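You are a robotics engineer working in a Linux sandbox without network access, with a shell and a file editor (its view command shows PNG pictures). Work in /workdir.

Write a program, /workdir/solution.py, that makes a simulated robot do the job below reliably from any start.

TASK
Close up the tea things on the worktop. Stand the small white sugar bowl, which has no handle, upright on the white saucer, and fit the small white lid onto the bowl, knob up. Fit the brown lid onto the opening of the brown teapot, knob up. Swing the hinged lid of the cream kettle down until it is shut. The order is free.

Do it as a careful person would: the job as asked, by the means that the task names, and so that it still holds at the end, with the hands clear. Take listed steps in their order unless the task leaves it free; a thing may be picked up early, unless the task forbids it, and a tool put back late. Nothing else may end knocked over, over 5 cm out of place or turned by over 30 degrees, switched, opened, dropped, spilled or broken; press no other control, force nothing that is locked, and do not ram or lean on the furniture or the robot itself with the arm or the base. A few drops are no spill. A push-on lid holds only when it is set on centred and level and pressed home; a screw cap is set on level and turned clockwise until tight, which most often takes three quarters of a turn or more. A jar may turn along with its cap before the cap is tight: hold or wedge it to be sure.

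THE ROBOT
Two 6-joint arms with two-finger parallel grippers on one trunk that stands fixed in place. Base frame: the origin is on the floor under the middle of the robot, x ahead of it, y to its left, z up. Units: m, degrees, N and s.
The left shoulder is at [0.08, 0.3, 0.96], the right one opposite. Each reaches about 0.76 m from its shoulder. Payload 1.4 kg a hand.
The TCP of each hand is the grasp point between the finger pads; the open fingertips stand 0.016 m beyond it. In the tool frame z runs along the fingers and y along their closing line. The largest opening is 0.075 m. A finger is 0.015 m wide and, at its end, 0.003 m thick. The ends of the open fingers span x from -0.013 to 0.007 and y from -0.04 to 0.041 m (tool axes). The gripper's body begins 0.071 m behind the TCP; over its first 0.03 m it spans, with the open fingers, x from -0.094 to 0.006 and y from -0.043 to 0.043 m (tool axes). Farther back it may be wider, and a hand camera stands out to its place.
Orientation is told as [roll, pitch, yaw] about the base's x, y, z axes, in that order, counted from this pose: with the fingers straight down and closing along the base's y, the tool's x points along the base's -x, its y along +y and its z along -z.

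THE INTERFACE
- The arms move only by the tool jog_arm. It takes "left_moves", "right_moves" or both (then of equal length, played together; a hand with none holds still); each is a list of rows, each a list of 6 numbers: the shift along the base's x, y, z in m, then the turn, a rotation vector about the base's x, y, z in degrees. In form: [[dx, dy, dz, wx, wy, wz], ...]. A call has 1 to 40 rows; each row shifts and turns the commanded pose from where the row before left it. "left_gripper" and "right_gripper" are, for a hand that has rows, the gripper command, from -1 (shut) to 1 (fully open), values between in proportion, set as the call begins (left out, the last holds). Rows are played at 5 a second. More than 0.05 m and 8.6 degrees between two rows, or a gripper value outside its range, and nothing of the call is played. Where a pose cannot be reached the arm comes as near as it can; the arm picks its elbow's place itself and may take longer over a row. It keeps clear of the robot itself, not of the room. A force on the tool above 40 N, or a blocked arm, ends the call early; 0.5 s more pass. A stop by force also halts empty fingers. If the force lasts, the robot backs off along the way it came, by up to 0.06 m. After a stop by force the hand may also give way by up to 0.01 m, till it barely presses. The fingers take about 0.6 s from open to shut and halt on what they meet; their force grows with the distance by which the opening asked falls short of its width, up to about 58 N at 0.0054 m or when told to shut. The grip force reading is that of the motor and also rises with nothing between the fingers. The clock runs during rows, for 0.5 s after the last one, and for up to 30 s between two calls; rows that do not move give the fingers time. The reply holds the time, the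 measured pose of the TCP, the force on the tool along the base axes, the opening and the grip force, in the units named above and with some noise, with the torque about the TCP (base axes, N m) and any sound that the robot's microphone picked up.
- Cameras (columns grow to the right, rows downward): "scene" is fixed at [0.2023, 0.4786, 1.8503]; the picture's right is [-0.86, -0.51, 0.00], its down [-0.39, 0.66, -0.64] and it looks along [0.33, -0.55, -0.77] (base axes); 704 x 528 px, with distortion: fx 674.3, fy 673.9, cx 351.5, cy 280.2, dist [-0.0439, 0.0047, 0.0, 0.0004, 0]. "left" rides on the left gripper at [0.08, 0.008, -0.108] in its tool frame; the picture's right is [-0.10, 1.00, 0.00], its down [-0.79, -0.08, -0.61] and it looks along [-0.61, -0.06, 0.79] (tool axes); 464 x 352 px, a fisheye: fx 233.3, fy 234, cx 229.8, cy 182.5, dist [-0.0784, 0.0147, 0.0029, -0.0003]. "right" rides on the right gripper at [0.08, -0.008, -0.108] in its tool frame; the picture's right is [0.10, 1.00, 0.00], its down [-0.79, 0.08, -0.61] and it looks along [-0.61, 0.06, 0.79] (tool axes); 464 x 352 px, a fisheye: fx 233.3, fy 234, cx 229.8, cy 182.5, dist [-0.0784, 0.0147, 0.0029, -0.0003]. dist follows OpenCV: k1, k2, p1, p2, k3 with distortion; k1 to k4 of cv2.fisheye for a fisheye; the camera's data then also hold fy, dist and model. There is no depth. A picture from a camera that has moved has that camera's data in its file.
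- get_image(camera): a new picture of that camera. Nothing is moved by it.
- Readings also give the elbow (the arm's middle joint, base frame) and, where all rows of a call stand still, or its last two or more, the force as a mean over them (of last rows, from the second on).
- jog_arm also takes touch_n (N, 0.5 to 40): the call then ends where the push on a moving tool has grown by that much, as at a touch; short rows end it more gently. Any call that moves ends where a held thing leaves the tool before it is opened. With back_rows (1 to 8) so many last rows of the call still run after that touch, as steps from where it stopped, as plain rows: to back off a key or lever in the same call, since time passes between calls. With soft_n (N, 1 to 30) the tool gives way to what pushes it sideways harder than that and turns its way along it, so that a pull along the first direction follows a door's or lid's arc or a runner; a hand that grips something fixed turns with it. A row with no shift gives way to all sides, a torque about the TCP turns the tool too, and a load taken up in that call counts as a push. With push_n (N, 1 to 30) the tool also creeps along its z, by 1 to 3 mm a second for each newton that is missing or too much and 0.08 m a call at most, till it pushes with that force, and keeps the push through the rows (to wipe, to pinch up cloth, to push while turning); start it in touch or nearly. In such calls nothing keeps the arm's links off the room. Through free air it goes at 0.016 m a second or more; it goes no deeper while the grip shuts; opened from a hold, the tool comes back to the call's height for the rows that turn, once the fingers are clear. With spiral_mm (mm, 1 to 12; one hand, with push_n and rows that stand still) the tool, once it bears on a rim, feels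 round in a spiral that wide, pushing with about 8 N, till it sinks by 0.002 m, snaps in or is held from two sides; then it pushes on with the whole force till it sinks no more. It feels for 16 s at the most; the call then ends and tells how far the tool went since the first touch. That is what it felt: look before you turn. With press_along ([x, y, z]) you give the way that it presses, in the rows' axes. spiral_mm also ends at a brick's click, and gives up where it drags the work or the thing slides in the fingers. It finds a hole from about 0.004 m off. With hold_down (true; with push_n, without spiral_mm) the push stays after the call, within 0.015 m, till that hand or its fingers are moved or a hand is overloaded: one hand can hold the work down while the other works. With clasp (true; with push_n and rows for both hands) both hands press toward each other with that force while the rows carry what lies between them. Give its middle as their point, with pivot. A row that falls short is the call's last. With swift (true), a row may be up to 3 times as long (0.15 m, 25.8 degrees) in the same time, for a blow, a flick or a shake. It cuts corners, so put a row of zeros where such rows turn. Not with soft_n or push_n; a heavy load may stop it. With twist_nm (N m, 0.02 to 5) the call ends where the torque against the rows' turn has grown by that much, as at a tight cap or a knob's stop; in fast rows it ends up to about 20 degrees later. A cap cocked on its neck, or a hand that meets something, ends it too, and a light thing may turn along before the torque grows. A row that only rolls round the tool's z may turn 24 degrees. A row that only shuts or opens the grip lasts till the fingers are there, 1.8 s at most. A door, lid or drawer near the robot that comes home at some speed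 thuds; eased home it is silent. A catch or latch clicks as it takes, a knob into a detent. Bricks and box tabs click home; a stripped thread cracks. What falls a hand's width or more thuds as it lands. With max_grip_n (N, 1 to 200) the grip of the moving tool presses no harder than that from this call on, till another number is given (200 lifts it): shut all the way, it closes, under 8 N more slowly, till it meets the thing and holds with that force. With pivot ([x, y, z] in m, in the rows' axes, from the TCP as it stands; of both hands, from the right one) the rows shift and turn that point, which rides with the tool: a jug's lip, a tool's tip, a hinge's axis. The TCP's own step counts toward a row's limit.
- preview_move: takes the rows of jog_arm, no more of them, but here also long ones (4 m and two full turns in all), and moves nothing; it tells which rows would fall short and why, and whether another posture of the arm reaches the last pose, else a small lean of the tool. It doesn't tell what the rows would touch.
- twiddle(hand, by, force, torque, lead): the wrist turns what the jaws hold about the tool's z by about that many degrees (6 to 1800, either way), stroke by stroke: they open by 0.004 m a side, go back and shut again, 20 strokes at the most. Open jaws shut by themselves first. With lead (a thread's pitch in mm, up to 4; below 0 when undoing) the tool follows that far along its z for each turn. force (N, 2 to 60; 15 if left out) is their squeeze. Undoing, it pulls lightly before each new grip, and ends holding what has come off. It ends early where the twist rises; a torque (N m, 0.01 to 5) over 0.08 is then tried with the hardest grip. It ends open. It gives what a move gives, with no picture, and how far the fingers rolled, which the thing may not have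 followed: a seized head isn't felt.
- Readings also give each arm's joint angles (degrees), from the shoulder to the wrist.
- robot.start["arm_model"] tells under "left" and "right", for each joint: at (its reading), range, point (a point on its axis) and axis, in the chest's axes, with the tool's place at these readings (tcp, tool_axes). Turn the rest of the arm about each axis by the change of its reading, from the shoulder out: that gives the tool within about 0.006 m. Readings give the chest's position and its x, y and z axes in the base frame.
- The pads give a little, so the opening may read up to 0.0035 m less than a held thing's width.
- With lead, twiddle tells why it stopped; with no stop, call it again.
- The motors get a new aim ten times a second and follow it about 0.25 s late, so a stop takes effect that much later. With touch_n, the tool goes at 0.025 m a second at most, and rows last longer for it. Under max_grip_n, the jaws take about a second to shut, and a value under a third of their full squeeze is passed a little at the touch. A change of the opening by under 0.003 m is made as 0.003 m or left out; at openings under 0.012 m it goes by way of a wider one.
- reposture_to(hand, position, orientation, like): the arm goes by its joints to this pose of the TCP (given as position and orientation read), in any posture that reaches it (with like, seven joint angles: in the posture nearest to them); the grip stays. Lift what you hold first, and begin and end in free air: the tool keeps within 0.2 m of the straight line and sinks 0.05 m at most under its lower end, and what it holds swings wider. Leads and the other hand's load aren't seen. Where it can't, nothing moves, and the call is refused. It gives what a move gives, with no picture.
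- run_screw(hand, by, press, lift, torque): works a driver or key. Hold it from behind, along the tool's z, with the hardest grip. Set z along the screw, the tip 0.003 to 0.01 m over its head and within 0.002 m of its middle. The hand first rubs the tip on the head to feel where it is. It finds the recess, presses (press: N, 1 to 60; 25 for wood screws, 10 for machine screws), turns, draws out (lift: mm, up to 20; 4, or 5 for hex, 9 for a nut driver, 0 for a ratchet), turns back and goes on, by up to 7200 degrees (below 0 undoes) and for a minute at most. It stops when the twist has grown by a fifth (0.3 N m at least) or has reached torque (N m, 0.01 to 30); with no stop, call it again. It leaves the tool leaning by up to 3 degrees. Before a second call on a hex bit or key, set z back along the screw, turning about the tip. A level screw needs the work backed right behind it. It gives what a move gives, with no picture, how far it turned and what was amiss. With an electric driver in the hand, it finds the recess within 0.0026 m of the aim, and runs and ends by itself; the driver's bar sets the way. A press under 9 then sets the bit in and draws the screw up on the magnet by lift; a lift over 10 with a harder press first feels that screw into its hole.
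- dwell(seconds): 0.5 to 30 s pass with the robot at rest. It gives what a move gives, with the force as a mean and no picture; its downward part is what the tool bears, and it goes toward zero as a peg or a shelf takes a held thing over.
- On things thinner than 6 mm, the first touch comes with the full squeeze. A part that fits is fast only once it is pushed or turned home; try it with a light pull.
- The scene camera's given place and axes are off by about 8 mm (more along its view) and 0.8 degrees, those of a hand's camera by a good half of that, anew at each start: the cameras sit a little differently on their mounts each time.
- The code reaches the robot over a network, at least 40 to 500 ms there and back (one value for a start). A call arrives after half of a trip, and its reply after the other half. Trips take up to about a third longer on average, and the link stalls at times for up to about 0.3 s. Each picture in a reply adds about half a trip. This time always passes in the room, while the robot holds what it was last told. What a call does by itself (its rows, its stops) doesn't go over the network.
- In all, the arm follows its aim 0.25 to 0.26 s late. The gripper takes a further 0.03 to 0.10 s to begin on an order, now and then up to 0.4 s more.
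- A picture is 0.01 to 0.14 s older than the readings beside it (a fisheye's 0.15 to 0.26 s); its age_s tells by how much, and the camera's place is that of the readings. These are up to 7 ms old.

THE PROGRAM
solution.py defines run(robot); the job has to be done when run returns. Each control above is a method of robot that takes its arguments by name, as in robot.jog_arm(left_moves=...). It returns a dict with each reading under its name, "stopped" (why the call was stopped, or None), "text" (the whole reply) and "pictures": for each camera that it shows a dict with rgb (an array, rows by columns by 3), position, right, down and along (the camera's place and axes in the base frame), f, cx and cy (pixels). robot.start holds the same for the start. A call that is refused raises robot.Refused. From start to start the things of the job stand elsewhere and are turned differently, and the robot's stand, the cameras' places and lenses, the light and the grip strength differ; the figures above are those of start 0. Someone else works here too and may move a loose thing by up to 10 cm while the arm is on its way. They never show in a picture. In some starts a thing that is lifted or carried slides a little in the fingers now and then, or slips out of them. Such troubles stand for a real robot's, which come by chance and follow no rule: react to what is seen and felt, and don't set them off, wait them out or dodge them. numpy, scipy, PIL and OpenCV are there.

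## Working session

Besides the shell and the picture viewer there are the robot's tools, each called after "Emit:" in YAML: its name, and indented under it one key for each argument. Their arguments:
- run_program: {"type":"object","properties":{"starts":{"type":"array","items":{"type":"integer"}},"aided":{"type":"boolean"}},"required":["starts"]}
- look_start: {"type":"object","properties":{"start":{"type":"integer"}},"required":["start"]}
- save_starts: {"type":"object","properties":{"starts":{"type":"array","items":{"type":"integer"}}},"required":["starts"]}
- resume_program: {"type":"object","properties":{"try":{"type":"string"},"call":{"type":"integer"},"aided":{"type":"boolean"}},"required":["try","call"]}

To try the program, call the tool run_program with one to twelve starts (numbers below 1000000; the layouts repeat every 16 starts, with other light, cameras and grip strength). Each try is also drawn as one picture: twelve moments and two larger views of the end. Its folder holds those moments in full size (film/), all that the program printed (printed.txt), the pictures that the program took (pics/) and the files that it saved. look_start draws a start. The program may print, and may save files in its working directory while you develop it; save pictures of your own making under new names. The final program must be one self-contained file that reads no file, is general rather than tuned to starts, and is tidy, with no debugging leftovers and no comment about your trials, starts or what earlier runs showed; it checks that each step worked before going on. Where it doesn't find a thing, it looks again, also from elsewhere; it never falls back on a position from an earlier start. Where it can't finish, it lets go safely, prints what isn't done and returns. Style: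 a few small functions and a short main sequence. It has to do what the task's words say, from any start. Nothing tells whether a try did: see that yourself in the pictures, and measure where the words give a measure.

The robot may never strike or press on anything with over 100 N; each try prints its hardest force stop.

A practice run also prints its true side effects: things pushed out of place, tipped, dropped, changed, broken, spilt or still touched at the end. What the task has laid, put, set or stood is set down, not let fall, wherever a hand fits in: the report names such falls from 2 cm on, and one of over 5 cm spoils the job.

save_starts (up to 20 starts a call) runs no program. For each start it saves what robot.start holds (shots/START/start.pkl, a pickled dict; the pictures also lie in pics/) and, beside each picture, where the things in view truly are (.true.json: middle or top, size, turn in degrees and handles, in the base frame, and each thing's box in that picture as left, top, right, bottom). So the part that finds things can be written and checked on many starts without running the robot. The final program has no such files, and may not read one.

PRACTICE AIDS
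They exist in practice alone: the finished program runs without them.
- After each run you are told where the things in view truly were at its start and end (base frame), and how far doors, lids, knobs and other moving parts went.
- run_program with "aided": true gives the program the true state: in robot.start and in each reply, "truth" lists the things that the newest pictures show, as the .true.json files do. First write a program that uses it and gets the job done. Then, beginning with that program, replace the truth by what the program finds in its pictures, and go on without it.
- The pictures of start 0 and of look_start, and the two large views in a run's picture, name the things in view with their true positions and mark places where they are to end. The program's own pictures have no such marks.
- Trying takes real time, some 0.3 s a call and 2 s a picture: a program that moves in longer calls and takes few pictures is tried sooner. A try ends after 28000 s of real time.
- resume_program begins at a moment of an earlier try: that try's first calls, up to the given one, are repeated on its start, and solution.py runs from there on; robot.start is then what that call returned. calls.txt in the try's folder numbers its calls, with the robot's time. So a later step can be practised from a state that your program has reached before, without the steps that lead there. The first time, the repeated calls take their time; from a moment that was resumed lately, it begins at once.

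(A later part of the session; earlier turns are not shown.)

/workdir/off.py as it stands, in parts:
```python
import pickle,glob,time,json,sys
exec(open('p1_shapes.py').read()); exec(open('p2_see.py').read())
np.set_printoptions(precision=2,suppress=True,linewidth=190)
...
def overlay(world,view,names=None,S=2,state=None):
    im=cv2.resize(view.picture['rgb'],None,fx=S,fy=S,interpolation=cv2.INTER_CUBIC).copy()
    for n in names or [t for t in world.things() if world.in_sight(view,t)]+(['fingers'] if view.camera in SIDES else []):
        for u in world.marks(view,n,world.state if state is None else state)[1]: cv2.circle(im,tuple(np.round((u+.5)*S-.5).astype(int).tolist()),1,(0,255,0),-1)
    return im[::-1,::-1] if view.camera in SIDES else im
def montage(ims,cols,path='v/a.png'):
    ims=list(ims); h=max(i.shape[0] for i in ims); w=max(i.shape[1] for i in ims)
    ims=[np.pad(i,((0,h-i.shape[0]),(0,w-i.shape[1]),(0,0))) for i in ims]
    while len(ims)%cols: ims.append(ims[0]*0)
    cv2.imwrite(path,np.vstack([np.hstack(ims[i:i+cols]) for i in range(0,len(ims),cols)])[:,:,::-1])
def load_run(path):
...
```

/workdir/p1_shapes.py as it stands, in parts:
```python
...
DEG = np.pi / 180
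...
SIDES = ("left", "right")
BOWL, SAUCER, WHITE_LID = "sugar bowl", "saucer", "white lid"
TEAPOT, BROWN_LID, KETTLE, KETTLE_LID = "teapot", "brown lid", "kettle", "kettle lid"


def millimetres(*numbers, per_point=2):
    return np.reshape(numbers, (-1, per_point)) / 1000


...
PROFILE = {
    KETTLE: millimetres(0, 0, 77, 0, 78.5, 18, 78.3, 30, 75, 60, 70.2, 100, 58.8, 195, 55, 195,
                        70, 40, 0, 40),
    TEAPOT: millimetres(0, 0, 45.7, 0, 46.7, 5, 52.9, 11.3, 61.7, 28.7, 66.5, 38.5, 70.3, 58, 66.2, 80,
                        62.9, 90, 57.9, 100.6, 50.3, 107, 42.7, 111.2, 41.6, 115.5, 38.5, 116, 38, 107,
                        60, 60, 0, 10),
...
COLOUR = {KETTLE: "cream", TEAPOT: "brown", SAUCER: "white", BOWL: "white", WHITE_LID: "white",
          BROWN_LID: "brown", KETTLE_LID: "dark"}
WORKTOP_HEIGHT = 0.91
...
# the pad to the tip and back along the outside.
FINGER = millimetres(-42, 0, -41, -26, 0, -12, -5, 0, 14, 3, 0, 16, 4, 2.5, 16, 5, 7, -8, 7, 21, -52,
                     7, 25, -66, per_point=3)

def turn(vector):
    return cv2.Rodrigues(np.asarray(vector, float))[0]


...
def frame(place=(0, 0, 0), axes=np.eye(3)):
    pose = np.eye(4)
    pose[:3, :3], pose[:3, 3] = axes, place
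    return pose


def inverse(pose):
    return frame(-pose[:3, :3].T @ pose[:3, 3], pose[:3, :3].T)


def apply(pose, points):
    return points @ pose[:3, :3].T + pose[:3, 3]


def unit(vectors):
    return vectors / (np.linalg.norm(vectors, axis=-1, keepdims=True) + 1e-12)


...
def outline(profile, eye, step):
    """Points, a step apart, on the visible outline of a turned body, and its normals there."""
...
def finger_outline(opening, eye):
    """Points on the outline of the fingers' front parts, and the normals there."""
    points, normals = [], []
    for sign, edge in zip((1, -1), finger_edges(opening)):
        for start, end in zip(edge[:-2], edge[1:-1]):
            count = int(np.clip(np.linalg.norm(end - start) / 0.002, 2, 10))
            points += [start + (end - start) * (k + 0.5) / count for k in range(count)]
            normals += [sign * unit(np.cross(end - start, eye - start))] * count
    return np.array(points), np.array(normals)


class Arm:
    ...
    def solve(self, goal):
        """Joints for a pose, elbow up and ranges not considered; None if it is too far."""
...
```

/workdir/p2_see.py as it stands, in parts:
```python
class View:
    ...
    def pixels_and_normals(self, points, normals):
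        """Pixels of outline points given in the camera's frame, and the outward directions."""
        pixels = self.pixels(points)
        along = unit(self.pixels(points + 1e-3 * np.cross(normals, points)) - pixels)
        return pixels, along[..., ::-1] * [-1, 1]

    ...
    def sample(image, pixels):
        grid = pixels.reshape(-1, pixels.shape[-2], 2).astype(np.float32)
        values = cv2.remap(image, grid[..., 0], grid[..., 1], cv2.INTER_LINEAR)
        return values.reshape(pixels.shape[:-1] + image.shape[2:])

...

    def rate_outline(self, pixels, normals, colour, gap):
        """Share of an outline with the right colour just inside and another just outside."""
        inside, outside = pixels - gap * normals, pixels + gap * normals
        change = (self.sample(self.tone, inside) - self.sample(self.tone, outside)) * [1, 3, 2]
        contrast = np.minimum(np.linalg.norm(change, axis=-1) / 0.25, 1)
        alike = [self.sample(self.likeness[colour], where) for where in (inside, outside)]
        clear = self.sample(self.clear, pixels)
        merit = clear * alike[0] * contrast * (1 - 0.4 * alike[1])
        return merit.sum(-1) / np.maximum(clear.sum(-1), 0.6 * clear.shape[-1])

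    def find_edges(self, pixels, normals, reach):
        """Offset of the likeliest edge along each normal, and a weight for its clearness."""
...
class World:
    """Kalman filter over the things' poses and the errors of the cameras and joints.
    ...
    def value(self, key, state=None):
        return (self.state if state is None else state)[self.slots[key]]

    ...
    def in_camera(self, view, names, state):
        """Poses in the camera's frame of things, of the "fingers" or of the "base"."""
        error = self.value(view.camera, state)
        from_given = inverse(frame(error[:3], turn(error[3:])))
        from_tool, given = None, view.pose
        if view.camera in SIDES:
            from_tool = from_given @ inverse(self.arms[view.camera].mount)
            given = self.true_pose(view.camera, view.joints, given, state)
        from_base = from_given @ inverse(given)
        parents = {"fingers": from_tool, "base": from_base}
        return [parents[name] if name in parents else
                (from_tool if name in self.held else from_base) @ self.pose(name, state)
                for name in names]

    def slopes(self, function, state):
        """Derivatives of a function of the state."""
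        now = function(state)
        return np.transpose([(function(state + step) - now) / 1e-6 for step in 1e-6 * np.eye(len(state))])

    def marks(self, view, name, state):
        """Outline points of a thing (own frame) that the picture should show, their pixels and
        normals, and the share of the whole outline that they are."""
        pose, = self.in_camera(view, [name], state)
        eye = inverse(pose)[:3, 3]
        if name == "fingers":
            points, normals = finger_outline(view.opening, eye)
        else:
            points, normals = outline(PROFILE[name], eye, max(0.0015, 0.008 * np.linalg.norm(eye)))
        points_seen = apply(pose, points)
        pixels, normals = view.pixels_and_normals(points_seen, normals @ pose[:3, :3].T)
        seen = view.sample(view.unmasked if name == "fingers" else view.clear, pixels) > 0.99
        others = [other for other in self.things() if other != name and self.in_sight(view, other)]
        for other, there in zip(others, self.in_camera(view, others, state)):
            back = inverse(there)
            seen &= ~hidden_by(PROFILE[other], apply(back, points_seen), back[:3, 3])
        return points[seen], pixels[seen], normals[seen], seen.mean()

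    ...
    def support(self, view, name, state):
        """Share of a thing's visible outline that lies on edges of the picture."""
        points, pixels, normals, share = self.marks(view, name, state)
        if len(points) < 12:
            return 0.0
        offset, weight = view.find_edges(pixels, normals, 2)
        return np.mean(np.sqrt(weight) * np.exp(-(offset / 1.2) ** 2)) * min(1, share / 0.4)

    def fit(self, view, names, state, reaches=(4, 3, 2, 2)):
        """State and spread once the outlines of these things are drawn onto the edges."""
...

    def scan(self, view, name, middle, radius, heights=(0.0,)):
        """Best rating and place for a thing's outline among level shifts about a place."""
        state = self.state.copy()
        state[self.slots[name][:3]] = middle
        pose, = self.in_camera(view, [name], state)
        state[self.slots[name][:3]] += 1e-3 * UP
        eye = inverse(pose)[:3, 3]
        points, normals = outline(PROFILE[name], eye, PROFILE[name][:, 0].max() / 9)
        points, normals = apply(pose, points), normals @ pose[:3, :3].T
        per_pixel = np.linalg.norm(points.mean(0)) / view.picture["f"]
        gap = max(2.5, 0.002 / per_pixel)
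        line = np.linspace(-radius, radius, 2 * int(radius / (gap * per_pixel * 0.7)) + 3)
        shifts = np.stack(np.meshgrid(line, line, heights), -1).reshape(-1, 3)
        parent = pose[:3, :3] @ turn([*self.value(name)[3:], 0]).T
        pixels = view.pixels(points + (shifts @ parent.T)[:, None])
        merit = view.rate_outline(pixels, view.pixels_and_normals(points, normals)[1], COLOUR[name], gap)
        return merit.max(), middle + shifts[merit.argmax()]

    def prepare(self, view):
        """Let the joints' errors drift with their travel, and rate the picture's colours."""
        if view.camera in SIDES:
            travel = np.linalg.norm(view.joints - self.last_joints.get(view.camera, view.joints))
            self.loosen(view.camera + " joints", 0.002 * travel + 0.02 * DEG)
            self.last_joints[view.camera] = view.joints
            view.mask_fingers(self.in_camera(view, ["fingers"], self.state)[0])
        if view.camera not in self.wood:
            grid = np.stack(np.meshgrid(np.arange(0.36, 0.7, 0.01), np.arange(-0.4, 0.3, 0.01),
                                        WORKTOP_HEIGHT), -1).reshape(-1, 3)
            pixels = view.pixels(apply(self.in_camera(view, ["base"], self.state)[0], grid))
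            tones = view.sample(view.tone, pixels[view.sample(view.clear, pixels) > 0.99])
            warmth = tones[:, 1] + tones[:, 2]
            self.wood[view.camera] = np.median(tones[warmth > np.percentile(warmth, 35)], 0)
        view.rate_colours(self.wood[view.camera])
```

View /workdir/v/a.png

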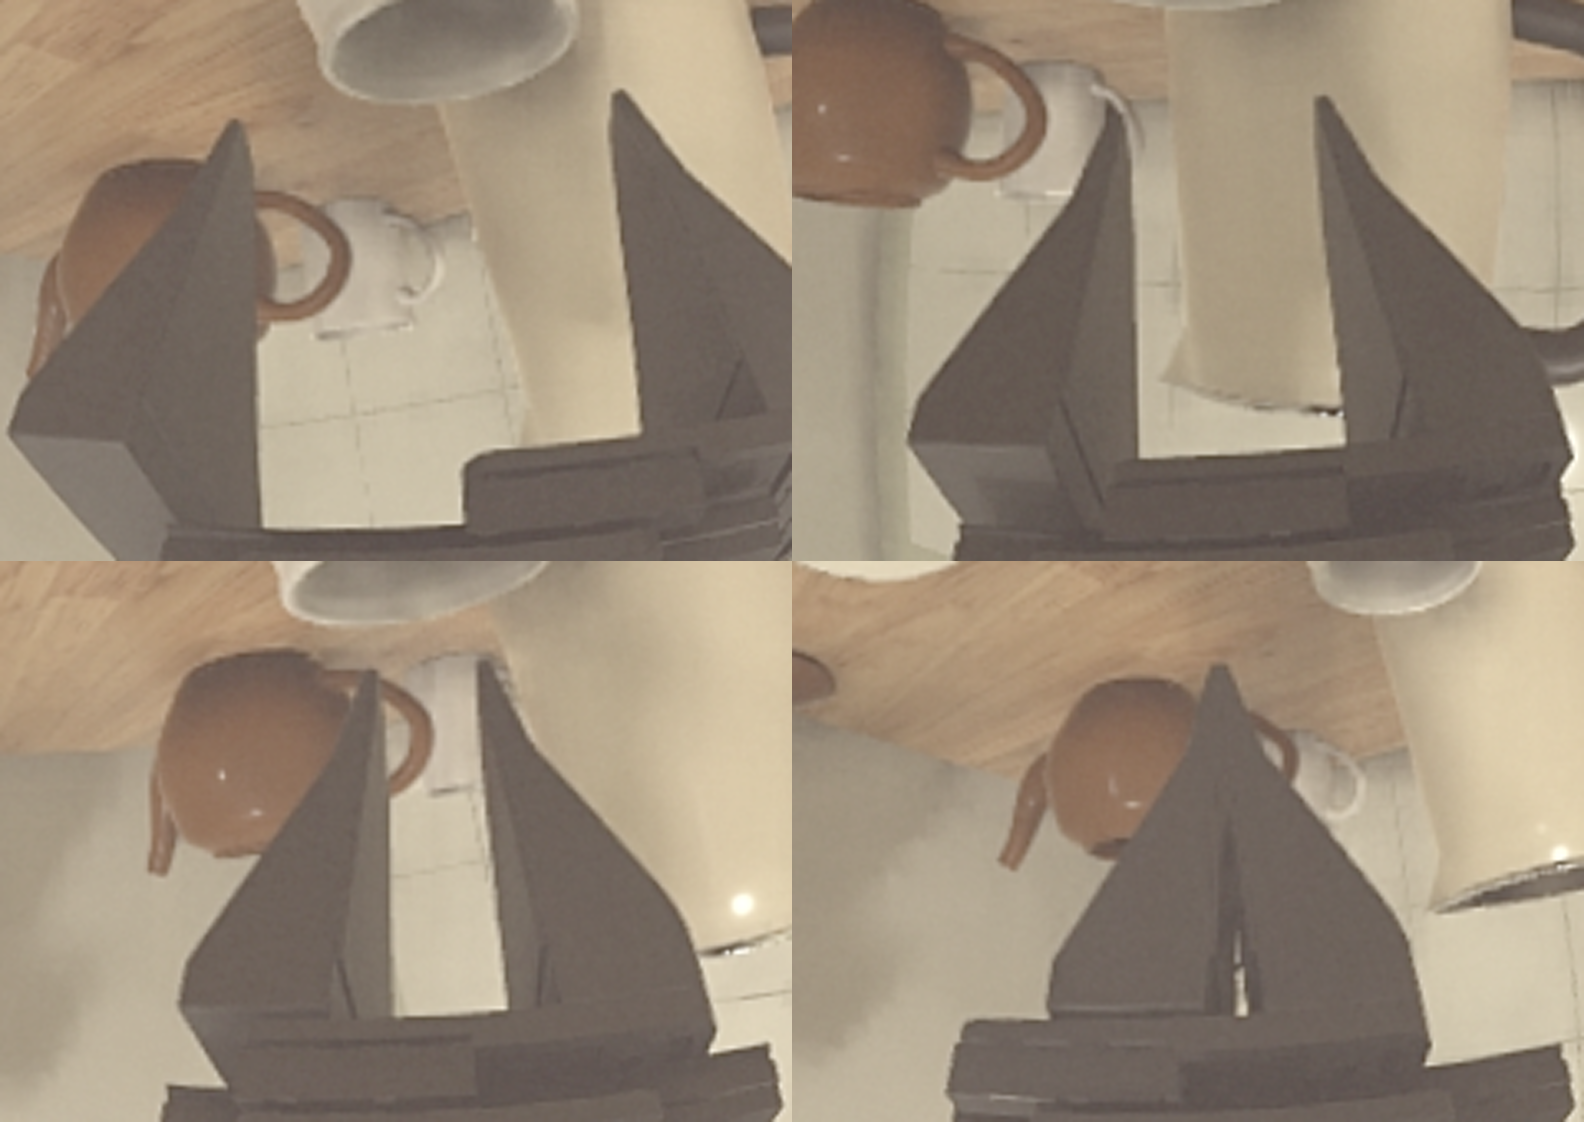

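```bash
cd /workdir && python - <<'EOF'
s=open('p2_see.py').read()
a=s.index('    def scan(self'); b=s.index('    def prepare(self')
s=s[:a]+'''    def spot(self, view, name):
        """Rating and state where a thing's outline best matches, within the uncertainty."""
        points, normals, pose = self.outline(view, name, self.state, coarse=True)
        middle, points, normals = points.mean(0), apply(pose, points), normals @ pose[:3, :3].T
        slope = self.slopes(lambda state: apply(self.in_camera(view, [name], state)[0], middle))
        spread = slope @ self.spread @ slope.T
        gap = max(2.5, 0.002 * view.picture["f"] / np.linalg.norm(points.mean(0)))
        pixels, normals = view.pixels_and_normals(points, normals)
        if view.visible(name, pixels).mean() < 0.2:
            return 0.0, self.state
        # Sideways steps come first, so that the last axis only changes the apparent size.
        sight = unit(points.mean(0))
        across = unit(np.cross(sight, [0, 1, 0]))
        basis = np.transpose([across, np.cross(sight, across), sight])
        axes = (basis @ np.linalg.cholesky(basis.T @ spread @ basis + 1e-9 * np.eye(3))).T
        counts = [int(3 * np.abs(view.pixels(points + axis) - pixels).max() / gap + 0.5) for axis in axes]
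        grid = np.stack(np.meshgrid(*(np.linspace(-3, 3, 2 * n + 1) * (n > 0) for n in counts)), -1)
        grid = grid[np.linalg.norm(grid, axis=-1) < 3.5]
        merit = np.concatenate([view.rate_outline(name, view.pixels(points + part[:, None]), normals, gap)
                                for part in np.array_split(grid @ axes, len(grid) // 5000 + 1)])
        best = np.argmax(merit - 0.004 * (grid ** 2).sum(1))
        return merit[best], self.state + self.spread @ slope.T @ np.linalg.solve(spread, grid[best] @ axes)

'''+s[b:]
s=s.replace('''    def slopes(self, function, state):
        """Derivatives of a function of the state."""
        now''','''    def slopes(self, function, state=None):
        """Derivatives of a function of the state."""
        state = self.state if state is None else state
        now''')
a=s.index('    def marks(self'); b=s.index('        points_seen = apply(pose, points)')
s=s[:a]+'''    def outline(self, view, name, state, coarse=False):
        """Points and normals of a thing's outline in its own frame, and its pose to the camera."""
        pose, = self.in_camera(view, [name], state)
        eye = inverse(pose)[:3, 3]
        if name == FINGERS:
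            return *finger_outline(view.opening, eye), pose
        step = PROFILE[name][:, 0].max() / 9 if coarse else max(0.0015, 0.008 * np.linalg.norm(eye))
        return *outline(PROFILE[name], eye, step), pose

    def marks(self, view, name, state):
        """Outline points of a thing (own frame) that the picture should show, their pixels and
        normals, and the share of the whole outline that they are."""
        points, normals, pose = self.outline(view, name, state)
'''+s[b:]
s=s.replace('view.sample(view.unmasked if name == "fingers" else view.clear, pixels) > 0.99','view.visible(name, pixels) > 0.99')
s=s.replace('''    def rate_outline(self, pixels, normals, colour, gap):''','''    def visible(self, name, pixels):
        return self.sample(self.unmasked if name == FINGERS else self.clear, pixels)

    def rate_outline(self, name, pixels, normals, gap):''')
s=s.replace('self.likeness[colour]','self.likeness[COLOUR[name]]').replace('''        clear = self.sample(self.clear, pixels)
''','''        clear = self.visible(name, pixels)
''')
s=s.replace('"fingers": from_tool','FINGERS: from_tool').replace('["fingers"]','[FINGERS]').replace('of the "fingers" or','of the fingers or')
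open('p2_see.py','w').write(s)
s=open('p1_shapes.py').read()
s=s.replace('"kettle", "kettle lid"\n','"kettle", "kettle lid"\nFINGERS = "fingers"\n',1).replace('KETTLE_LID: "dark"}','KETTLE_LID: "dark", FINGERS: "dark"}')
open('p1_shapes.py','w').write(s)
EOF
cat > t11.py <<'EOF'
exec(open('off.py').read())
ims=[]
for run in ('002_start6','003_start0','003_start4','003_start5','003_start9'):
  st,arms,V=load_run('runs/'+run)
  for side in SIDES:
    W=World(arms)
    vs=[v for v in V if v.camera==side]
    v=vs[0]; W.prepare(v); t0=time.time()
    m,s=W.spot(v,FINGERS); s,P=W.fit(v,[FINGERS],s)
    print(run,side,round(m,2),round(W.support(v,FINGERS,s),2),W.value(side,s)[:3]*1000,W.value(side,s)[3:]/DEG,time.time()-t0)
    ims.append(overlay(W,v,[FINGERS],S=3,state=s)[150:600,330:1050])
montage(ims[:6],2)
EOF
python t11.py 2>&1 | cut -c1-300
```

```text
002_start6 left 0.19 0.32 [ 5.26 -1.17 -7.96] [-0.02  0.1   0.05] 0.06627082824707031
002_start6 right 0.19 0.45 [ 0.49 -1.53 11.41] [ 0.19  0.04 -0.08] 0.06705951690673828
003_start0 left 0.19 0.27 [-6.08  2.1  -6.81] [ 0.05 -0.04  0.03] 0.06108379364013672
003_start0 right 0.34 0.38 [-2.79 -4.49 14.49] [0.2  0.1  0.29] 0.06679654121398926
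003_start4 left 0.27 0.35 [ -4.33  -9.47 -18.83] [ 0.16 -0.1  -0.14] 0.06168532371520996
003_start4 right 0.28 0.39 [-5.6  -5.07 -1.07] [0.2  0.02 0.2 ] 0.06183218955993652
003_start5 left 0.24 0.37 [ 4.82 -4.59 -5.93] [ 0.1   0.02 -0.14] 0.06290245056152344
003_start5 right 0.29 0.56 [ 5.2  -0.68  4.64] [0.14 0.05 0.07] 0.06154918670654297
003_start9 left 0.24 0.32 [ 4.75 -0.76 -1.2 ] [ 0.05  0.05 -0.03] 0.06267285346984863
003_start9 right 0.24 0.26 [-0.92 -3.53  3.33] [0.18 0.06 0.11] 0.06090950965881348
```

View /workdir/v/a.png

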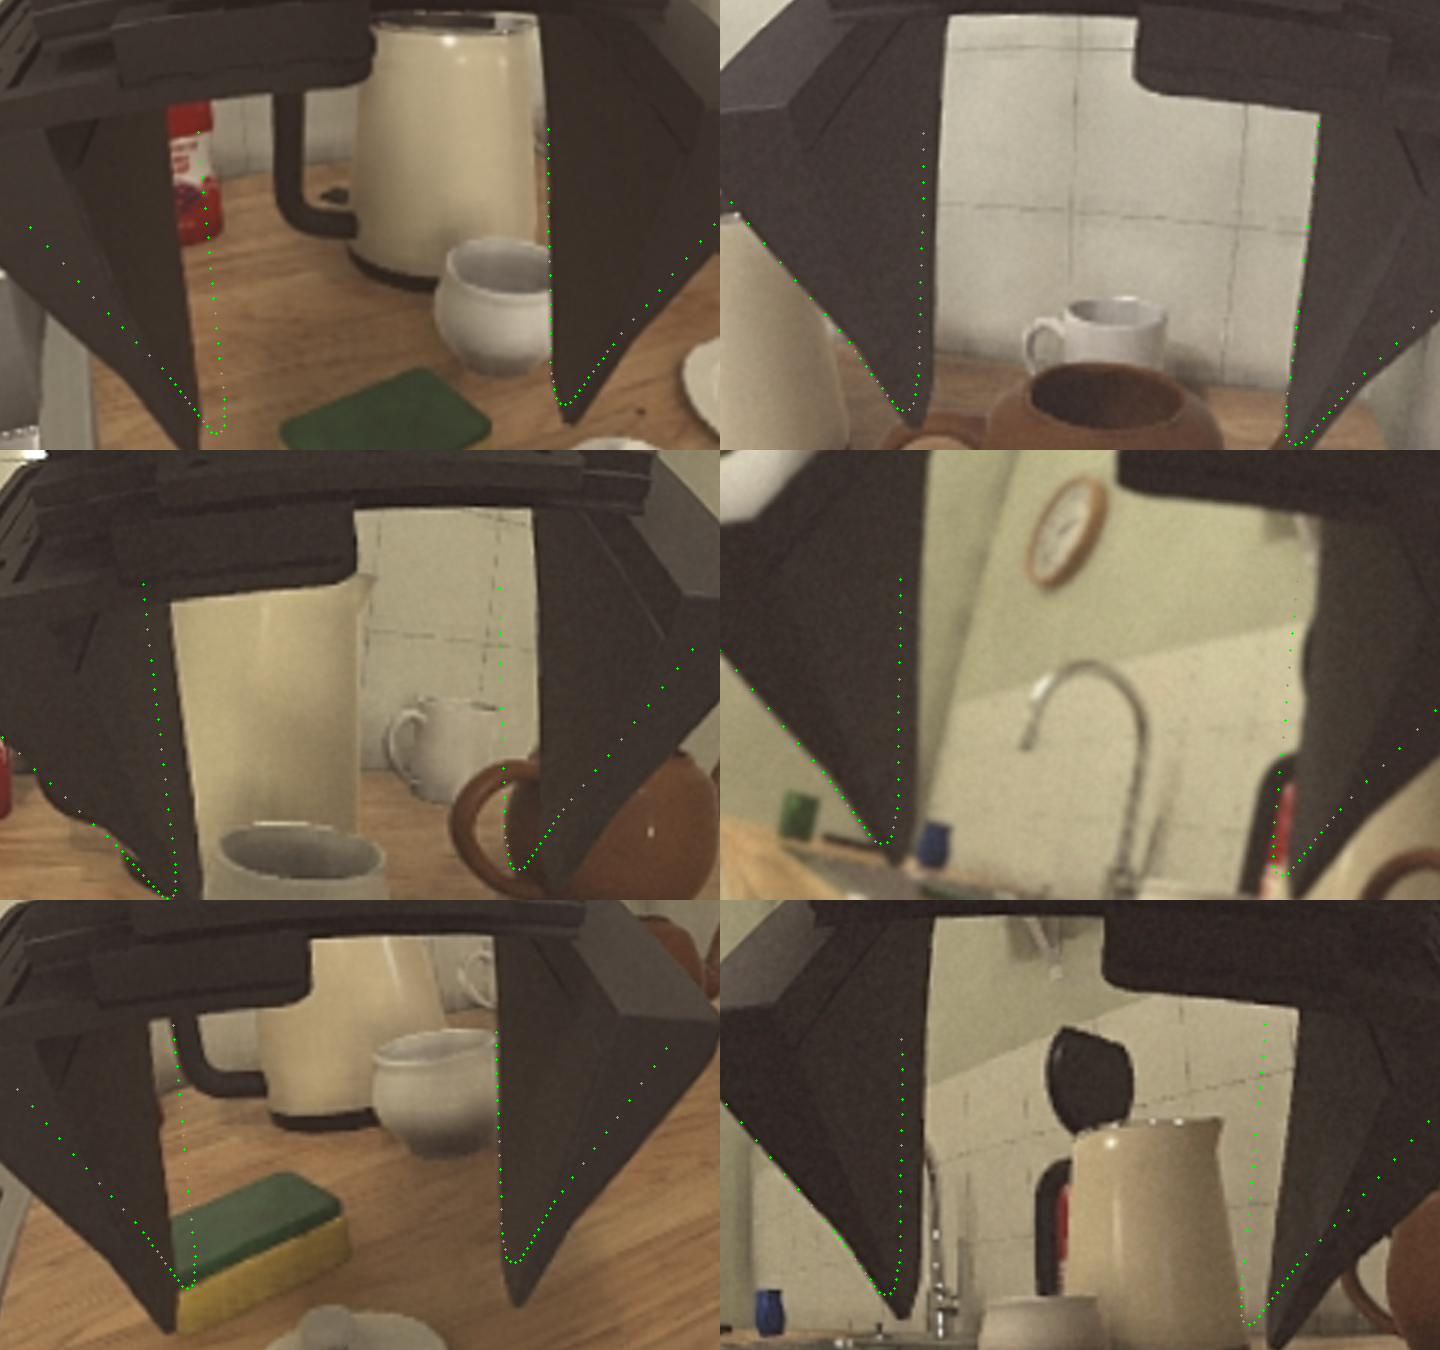

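```bash
cd /workdir && cat > t12.py <<'EOF'
exec(open('off.py').read())
ims=[]
st,arms,V=load_run('runs/003_start4')
W=World(arms); v=[v for v in V if v.camera=='left'][0]; W.prepare(v)
p,px,n,_=W.marks(v,FINGERS,W.state)
im=cv2.resize(v.picture['rgb'],None,fx=2,fy=2).copy()
for a,b in zip(px,n): cv2.line(im,tuple((a*2).astype(int).tolist()),tuple((a*2+b*10).astype(int).tolist()),(0,255,0))
montage([im,cv2.resize(np.dstack([(v.likeness['dark']*255).astype(np.uint8)]*3),None,fx=2,fy=2)],2)
EOF
python t12.py 2>&1 | cut -c1-300
```

```text
(no output)
```

View /workdir/v/a.png

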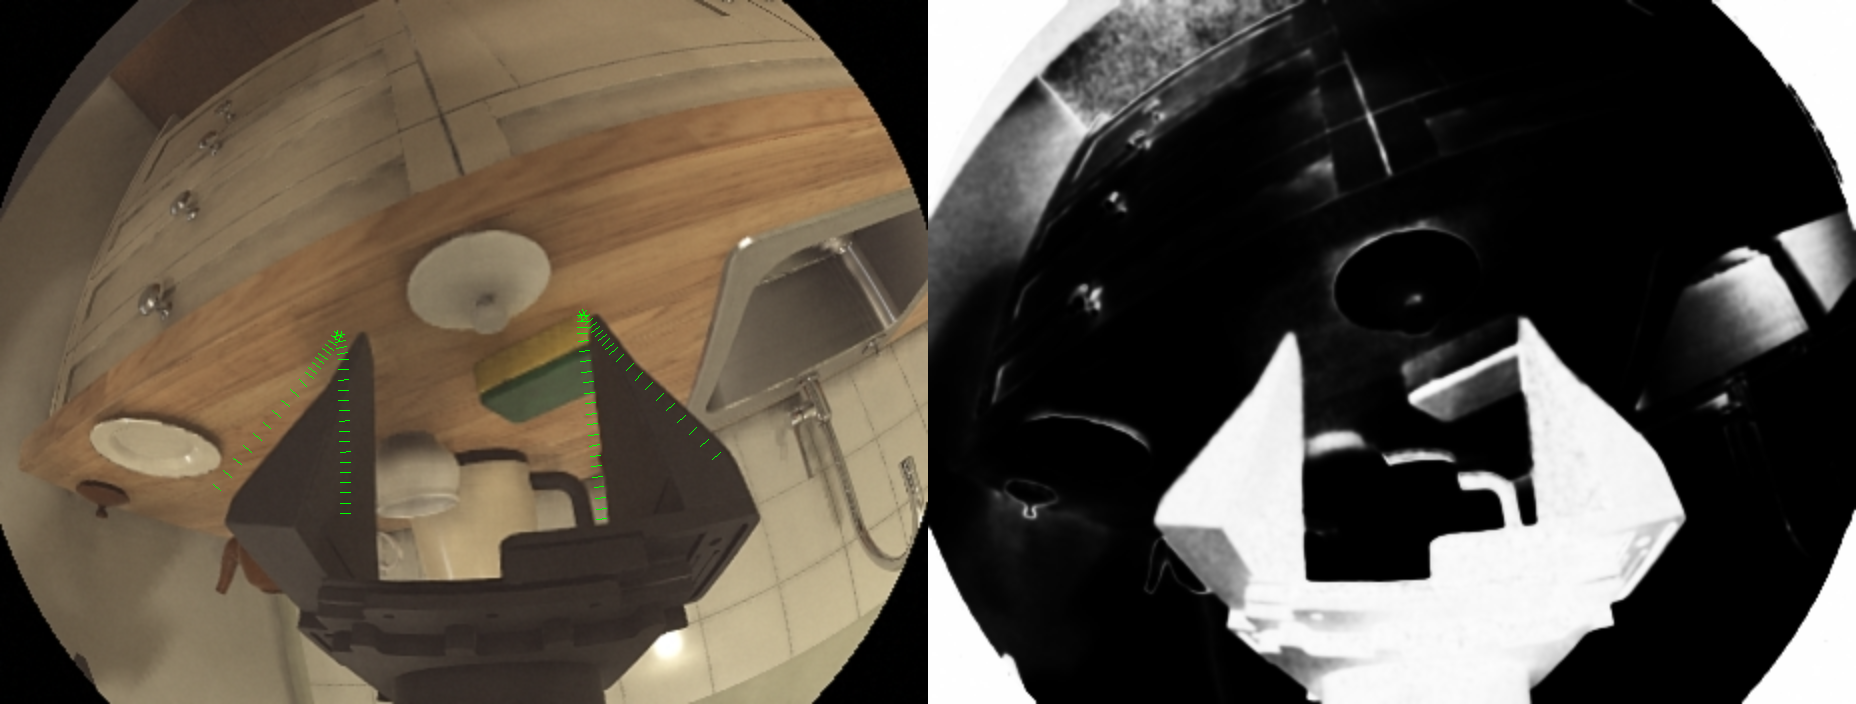

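```bash
cd /workdir && sed -i 's/normals += \[sign \* unit(np.cross(end - start, eye - start))\] \* count/normals += [sign * unit(np.cross(eye - start, end - start))] * count/' p1_shapes.py && cat > cal_f.py <<'EOF'
exec(open('off.py').read())
from scipy.optimize import least_squares
groups=[]
for run in ('002_start6','003_start0','003_start4','003_start5','003_start9'):
  st,arms,V=load_run('runs/'+run)
  for side in SIDES:
    W=World(arms); vs=[v for v in V if v.camera==side]
    for v in vs: W.prepare(v)
    W=World(arms); W.prepare(vs[0]); m,s=W.spot(vs[0],FINGERS); W.state,_=W.fit(vs[0],[FINGERS],s)
    groups.append((W,side,vs))
F0=FINGER.copy()
def pts(F,opening):
    P=[]
    for sign in(1,-1):
        e=(F+[0,opening/2,0])*[1,sign,1]
        for a,b,n in zip(e[:-2],e[1:-1],CNT): P+=[a+(b-a)*(k+.5)/n for k in range(n)]
    return np.array(P)
for it,reach in enumerate((5,4,3,2,2,2)):
    CNT=[int(np.clip(np.linalg.norm(b-a)/.002,2,10)) for a,b in zip(FINGER[:-2],FINGER[1:-1])]
    obs=[]
    for g,(W,side,vs) in enumerate(groups):
        for v in vs:
            P,N,pose=W.outline(v,FINGERS,W.state); px,n=v.pixels_and_normals(apply(pose,P),N@pose[:3,:3].T)
            d,w=v.find_edges(px,n,reach)
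            if v.opening<.01: w=w*(np.abs(P[:,1])>v.opening/2+.001)
            obs.append((g,v,n,(px*n).sum(1)+d,np.sqrt(w)))
    def res(x,raw=False):
        F=x[:FINGER.size].reshape(-1,3); M=x[FINGER.size:].reshape(-1,6); r=[]
        for g,v,n,t,w in obs:
            pose=inverse(frame(M[g,:3],turn(M[g,3:])))@inverse(groups[g][0].arms[v.camera].mount)
            r.append(w*((v.pixels(apply(pose,pts(F,v.opening)))*n).sum(1)-t))
        if raw: return r
        return np.concatenate(r+[(M/([.004,.004,.007]+[.3*DEG]*3)).ravel()*.3,(F-F0).ravel()/.005*.3])
    x0=np.r_[FINGER.ravel(),np.concatenate([W.value(s) for W,s,_ in groups])]
    S=least_squares(res,x0,loss='cauchy',f_scale=reach/3,x_scale=1e-3,max_nfev=12)
    FINGER[:]=S.x[:FINGER.size].reshape(-1,3)
    for (W,s,_),m in zip(groups,S.x[FINGER.size:].reshape(-1,6)): W.state[W.slots[s]]=m
    r=np.abs(np.concatenate(res(S.x,True))); print(reach,np.median(r[r>0]),(r[r>0]<.5).mean(),flush=True)
print(FINGER*1000)
for W,s,_ in groups: print(s,W.value(s)[:3]*1000,W.value(s)[3:]/DEG)
ims=[]
for g in (0,5):
  W,s,vs=groups[g]
  for w in (.075,.038,.019,0):
    v=[v for v in vs if abs(v.opening-w)<.003][0]; ims.append(overlay(W,v,[FINGERS],S=3)[300:640,400:980])
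montage(ims,4)
pickle.dump([(s,W.value(s)) for W,s,_ in groups],open('mounts.pkl','wb'))
EOF
time python cal_f.py 2>&1 | cut -c1-300
```

```text
5 0.17603057684374335 0.8734284026664416
4 0.19071069266914265 0.8500124781632143
3 0.15354906948520153 0.8881869233854793
2 0.147098076598013 0.875
2 0.12541277074927848 0.9214197784160854
2 0.13254166425861058 0.9103338947785594
[[-46.35   1.97 -34.11]
 [-17.25   0.06  -1.44]
 [ -4.24   0.1   13.67]
 [  6.1    0.2   13.72]
 [  7.12   2.54  13.08]
 [  6.96   8.19 -17.58]
 [  0.07   9.87 -27.48]
 [  7.    25.   -66.  ]]
left [2.15 1.22 1.94] [-0.19  0.26  0.36]
right [2.09 0.61 3.81] [-0.31  0.01 -0.26]
left [-0.79  5.43 -4.25] [ 0.1   0.72 -0.12]
right [ 0.27 -0.17 11.1 ] [ 0.38  0.26 -0.17]
left [ -6.45  -0.17 -11.06] [ 0.26  0.02 -0.22]
right [-0.05 -0.76 -1.02] [ 0.11 -0.09 -0.17]
left [-1.74 -1.39 -0.25] [ 0.09  0.34 -0.3 ]
right [ 3.97  1.68 -3.36] [-0.45 -0.08  0.27]
left [-0.08  1.01  5.43] [ 0.12 -0.05  0.33]
right [ 3.06 -0.43 -0.28] [-0.24  0.05  0.04]
Traceback (most recent call last):
  File "/workdir/cal_f.py", line 45, in <module>
    v=[v for v in vs if abs(v.opening-w)<.003][0]; ims.append(overlay(W,v,[FINGERS],S=3)[300:640,400:980])
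      ~~~~~~~~~~~~~~~~~~~~~~~~~~~~~~~~~~~~~~~~^^^
IndexError: list index out of range
real	3m10.072s
user	3m18.615s
sys	0m1.180s
```

View /workdir/v/a.png

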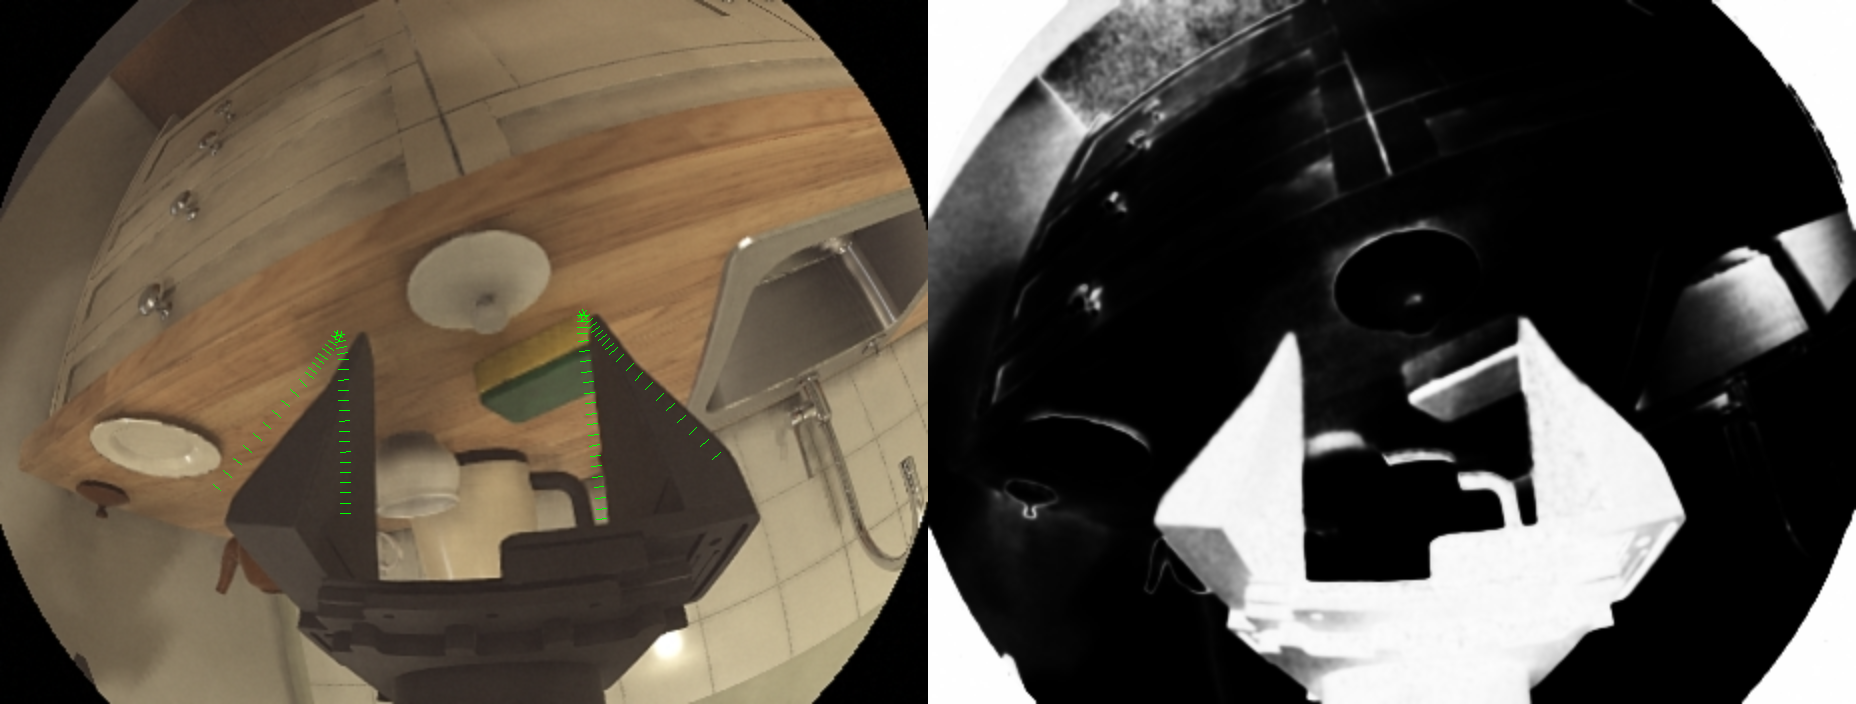

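```bash
cd /workdir && python - <<'EOF'
s=open('p1_shapes.py').read()
a=s.index('FINGER = mill'); b=s.index('def turn(')
s=s[:a]+'''FINGER = millimetres(-46, 2, -32, -17.3, 0, 0.6, -4.2, 0.1, 15.7, 6.1, 0.2, 15.7, 7.1, 2.5, 15.1,
                     7, 7.2, -11, 7, 16, -38, 7, 27, -64, per_point=3)


'''+s[b:]
open('p1_shapes.py','w').write(s)
EOF
cat > t11.py <<'EOF'
exec(open('off.py').read())
ims=[]
for run in ('003_start0','003_start4','003_start5'):
  st,arms,V=load_run('runs/'+run)
  for side in SIDES:
    W=World(arms)
    vs=[v for v in V if v.camera==side]
    for w in (.075,.038,.019,0):
        v=[v for v in vs if abs(v.opening-w)<.003][0]; W.prepare(v)
        m,s=W.spot(v,FINGERS); s,P=W.fit(v,[FINGERS],s); W.state,W.spread=s,P
        print(run,side,w,round(m,2),round(W.support(v,FINGERS,s),2),W.value(side,s)[:3]*1000,W.value(side,s)[3:]/DEG)
        if w!=.038: ims.append(overlay(W,v,[FINGERS],S=3,state=s)[280:680,380:1000])
montage(ims[:9],3)
EOF
python t11.py 2>&1 | cut -c1-300
```

```text
003_start0 left 0.075 0.87 0.81 [ 1.15  4.27 -2.41] [ 0.06  0.   -0.1 ]
003_start0 left 0.038 0.9 0.8 [ 0.82  4.65 -2.62] [ 0.19  0.1  -0.11]
003_start0 left 0.019 0.9 0.85 [ 0.64  4.92 -2.68] [ 0.29  0.17 -0.12]
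003_start0 left 0 0.54 0.29 [ 0.58  4.95 -2.65] [ 0.32  0.19 -0.12]
003_start0 right 0.075 0.81 0.78 [ 0.73 -1.6  12.87] [ 0.23  0.06 -0.05]
003_start0 right 0.038 0.87 0.84 [ 0.63 -1.4  12.85] [ 0.34  0.1  -0.08]
003_start0 right 0.019 0.77 0.79 [ 0.56 -1.25 12.83] [ 0.39  0.14 -0.08]
003_start0 right 0 0.56 0.32 [ 0.55 -1.25 12.84] [ 0.4   0.14 -0.07]
003_start4 left 0.075 0.92 0.86 [-6.02 -1.4  -9.36] [ 0.17 -0.11 -0.11]
003_start4 left 0.038 0.85 0.86 [-6.11 -1.11 -9.47] [ 0.27 -0.09 -0.12]
003_start4 left 0.019 0.91 0.81 [-6.19 -0.91 -9.46] [ 0.33 -0.06 -0.17]
003_start4 left 0 0.48 0.33 [-6.25 -0.88 -9.4 ] [ 0.36 -0.04 -0.16]
003_start4 right 0.075 0.88 0.86 [-0.28 -1.5   0.72] [ 0.21 -0.01 -0.13]
003_start4 right 0.038 0.88 0.84 [-0.33 -1.23  0.65] [ 0.32  0.01 -0.12]
003_start4 right 0.019 0.81 0.84 [-0.28 -1.03  0.66] [ 0.4  -0.   -0.11]
003_start4 right 0 0.54 0.32 [-0.29 -1.05  0.72] [ 0.42  0.   -0.1 ]
003_start5 left 0.075 0.86 0.82 [-0.67 -2.25  1.6 ] [ 0.18 -0.03 -0.11]
003_start5 left 0.038 0.81 0.79 [-0.83 -1.94  1.53] [ 0.29  0.01 -0.19]
003_start5 left 0.019 0.79 0.83 [-1.08 -1.75  1.51] [ 0.36  0.1  -0.23]
003_start5 left 0 0.52 0.36 [-1.12 -1.76  1.54] [ 0.37  0.12 -0.23]
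003_start5 right 0.075 0.84 0.9 [ 3.41  2.03 -1.7 ] [0.12 0.1  0.14]
003_start5 right 0.038 0.78 0.88 [ 3.59  2.25 -1.63] [0.21 0.05 0.22]
003_start5 right 0.019 0.83 0.84 [ 3.66  2.41 -1.64] [0.26 0.03 0.25]
003_start5 right 0 0.53 0.36 [ 3.68  2.33 -1.58] [0.25 0.02 0.26]
```

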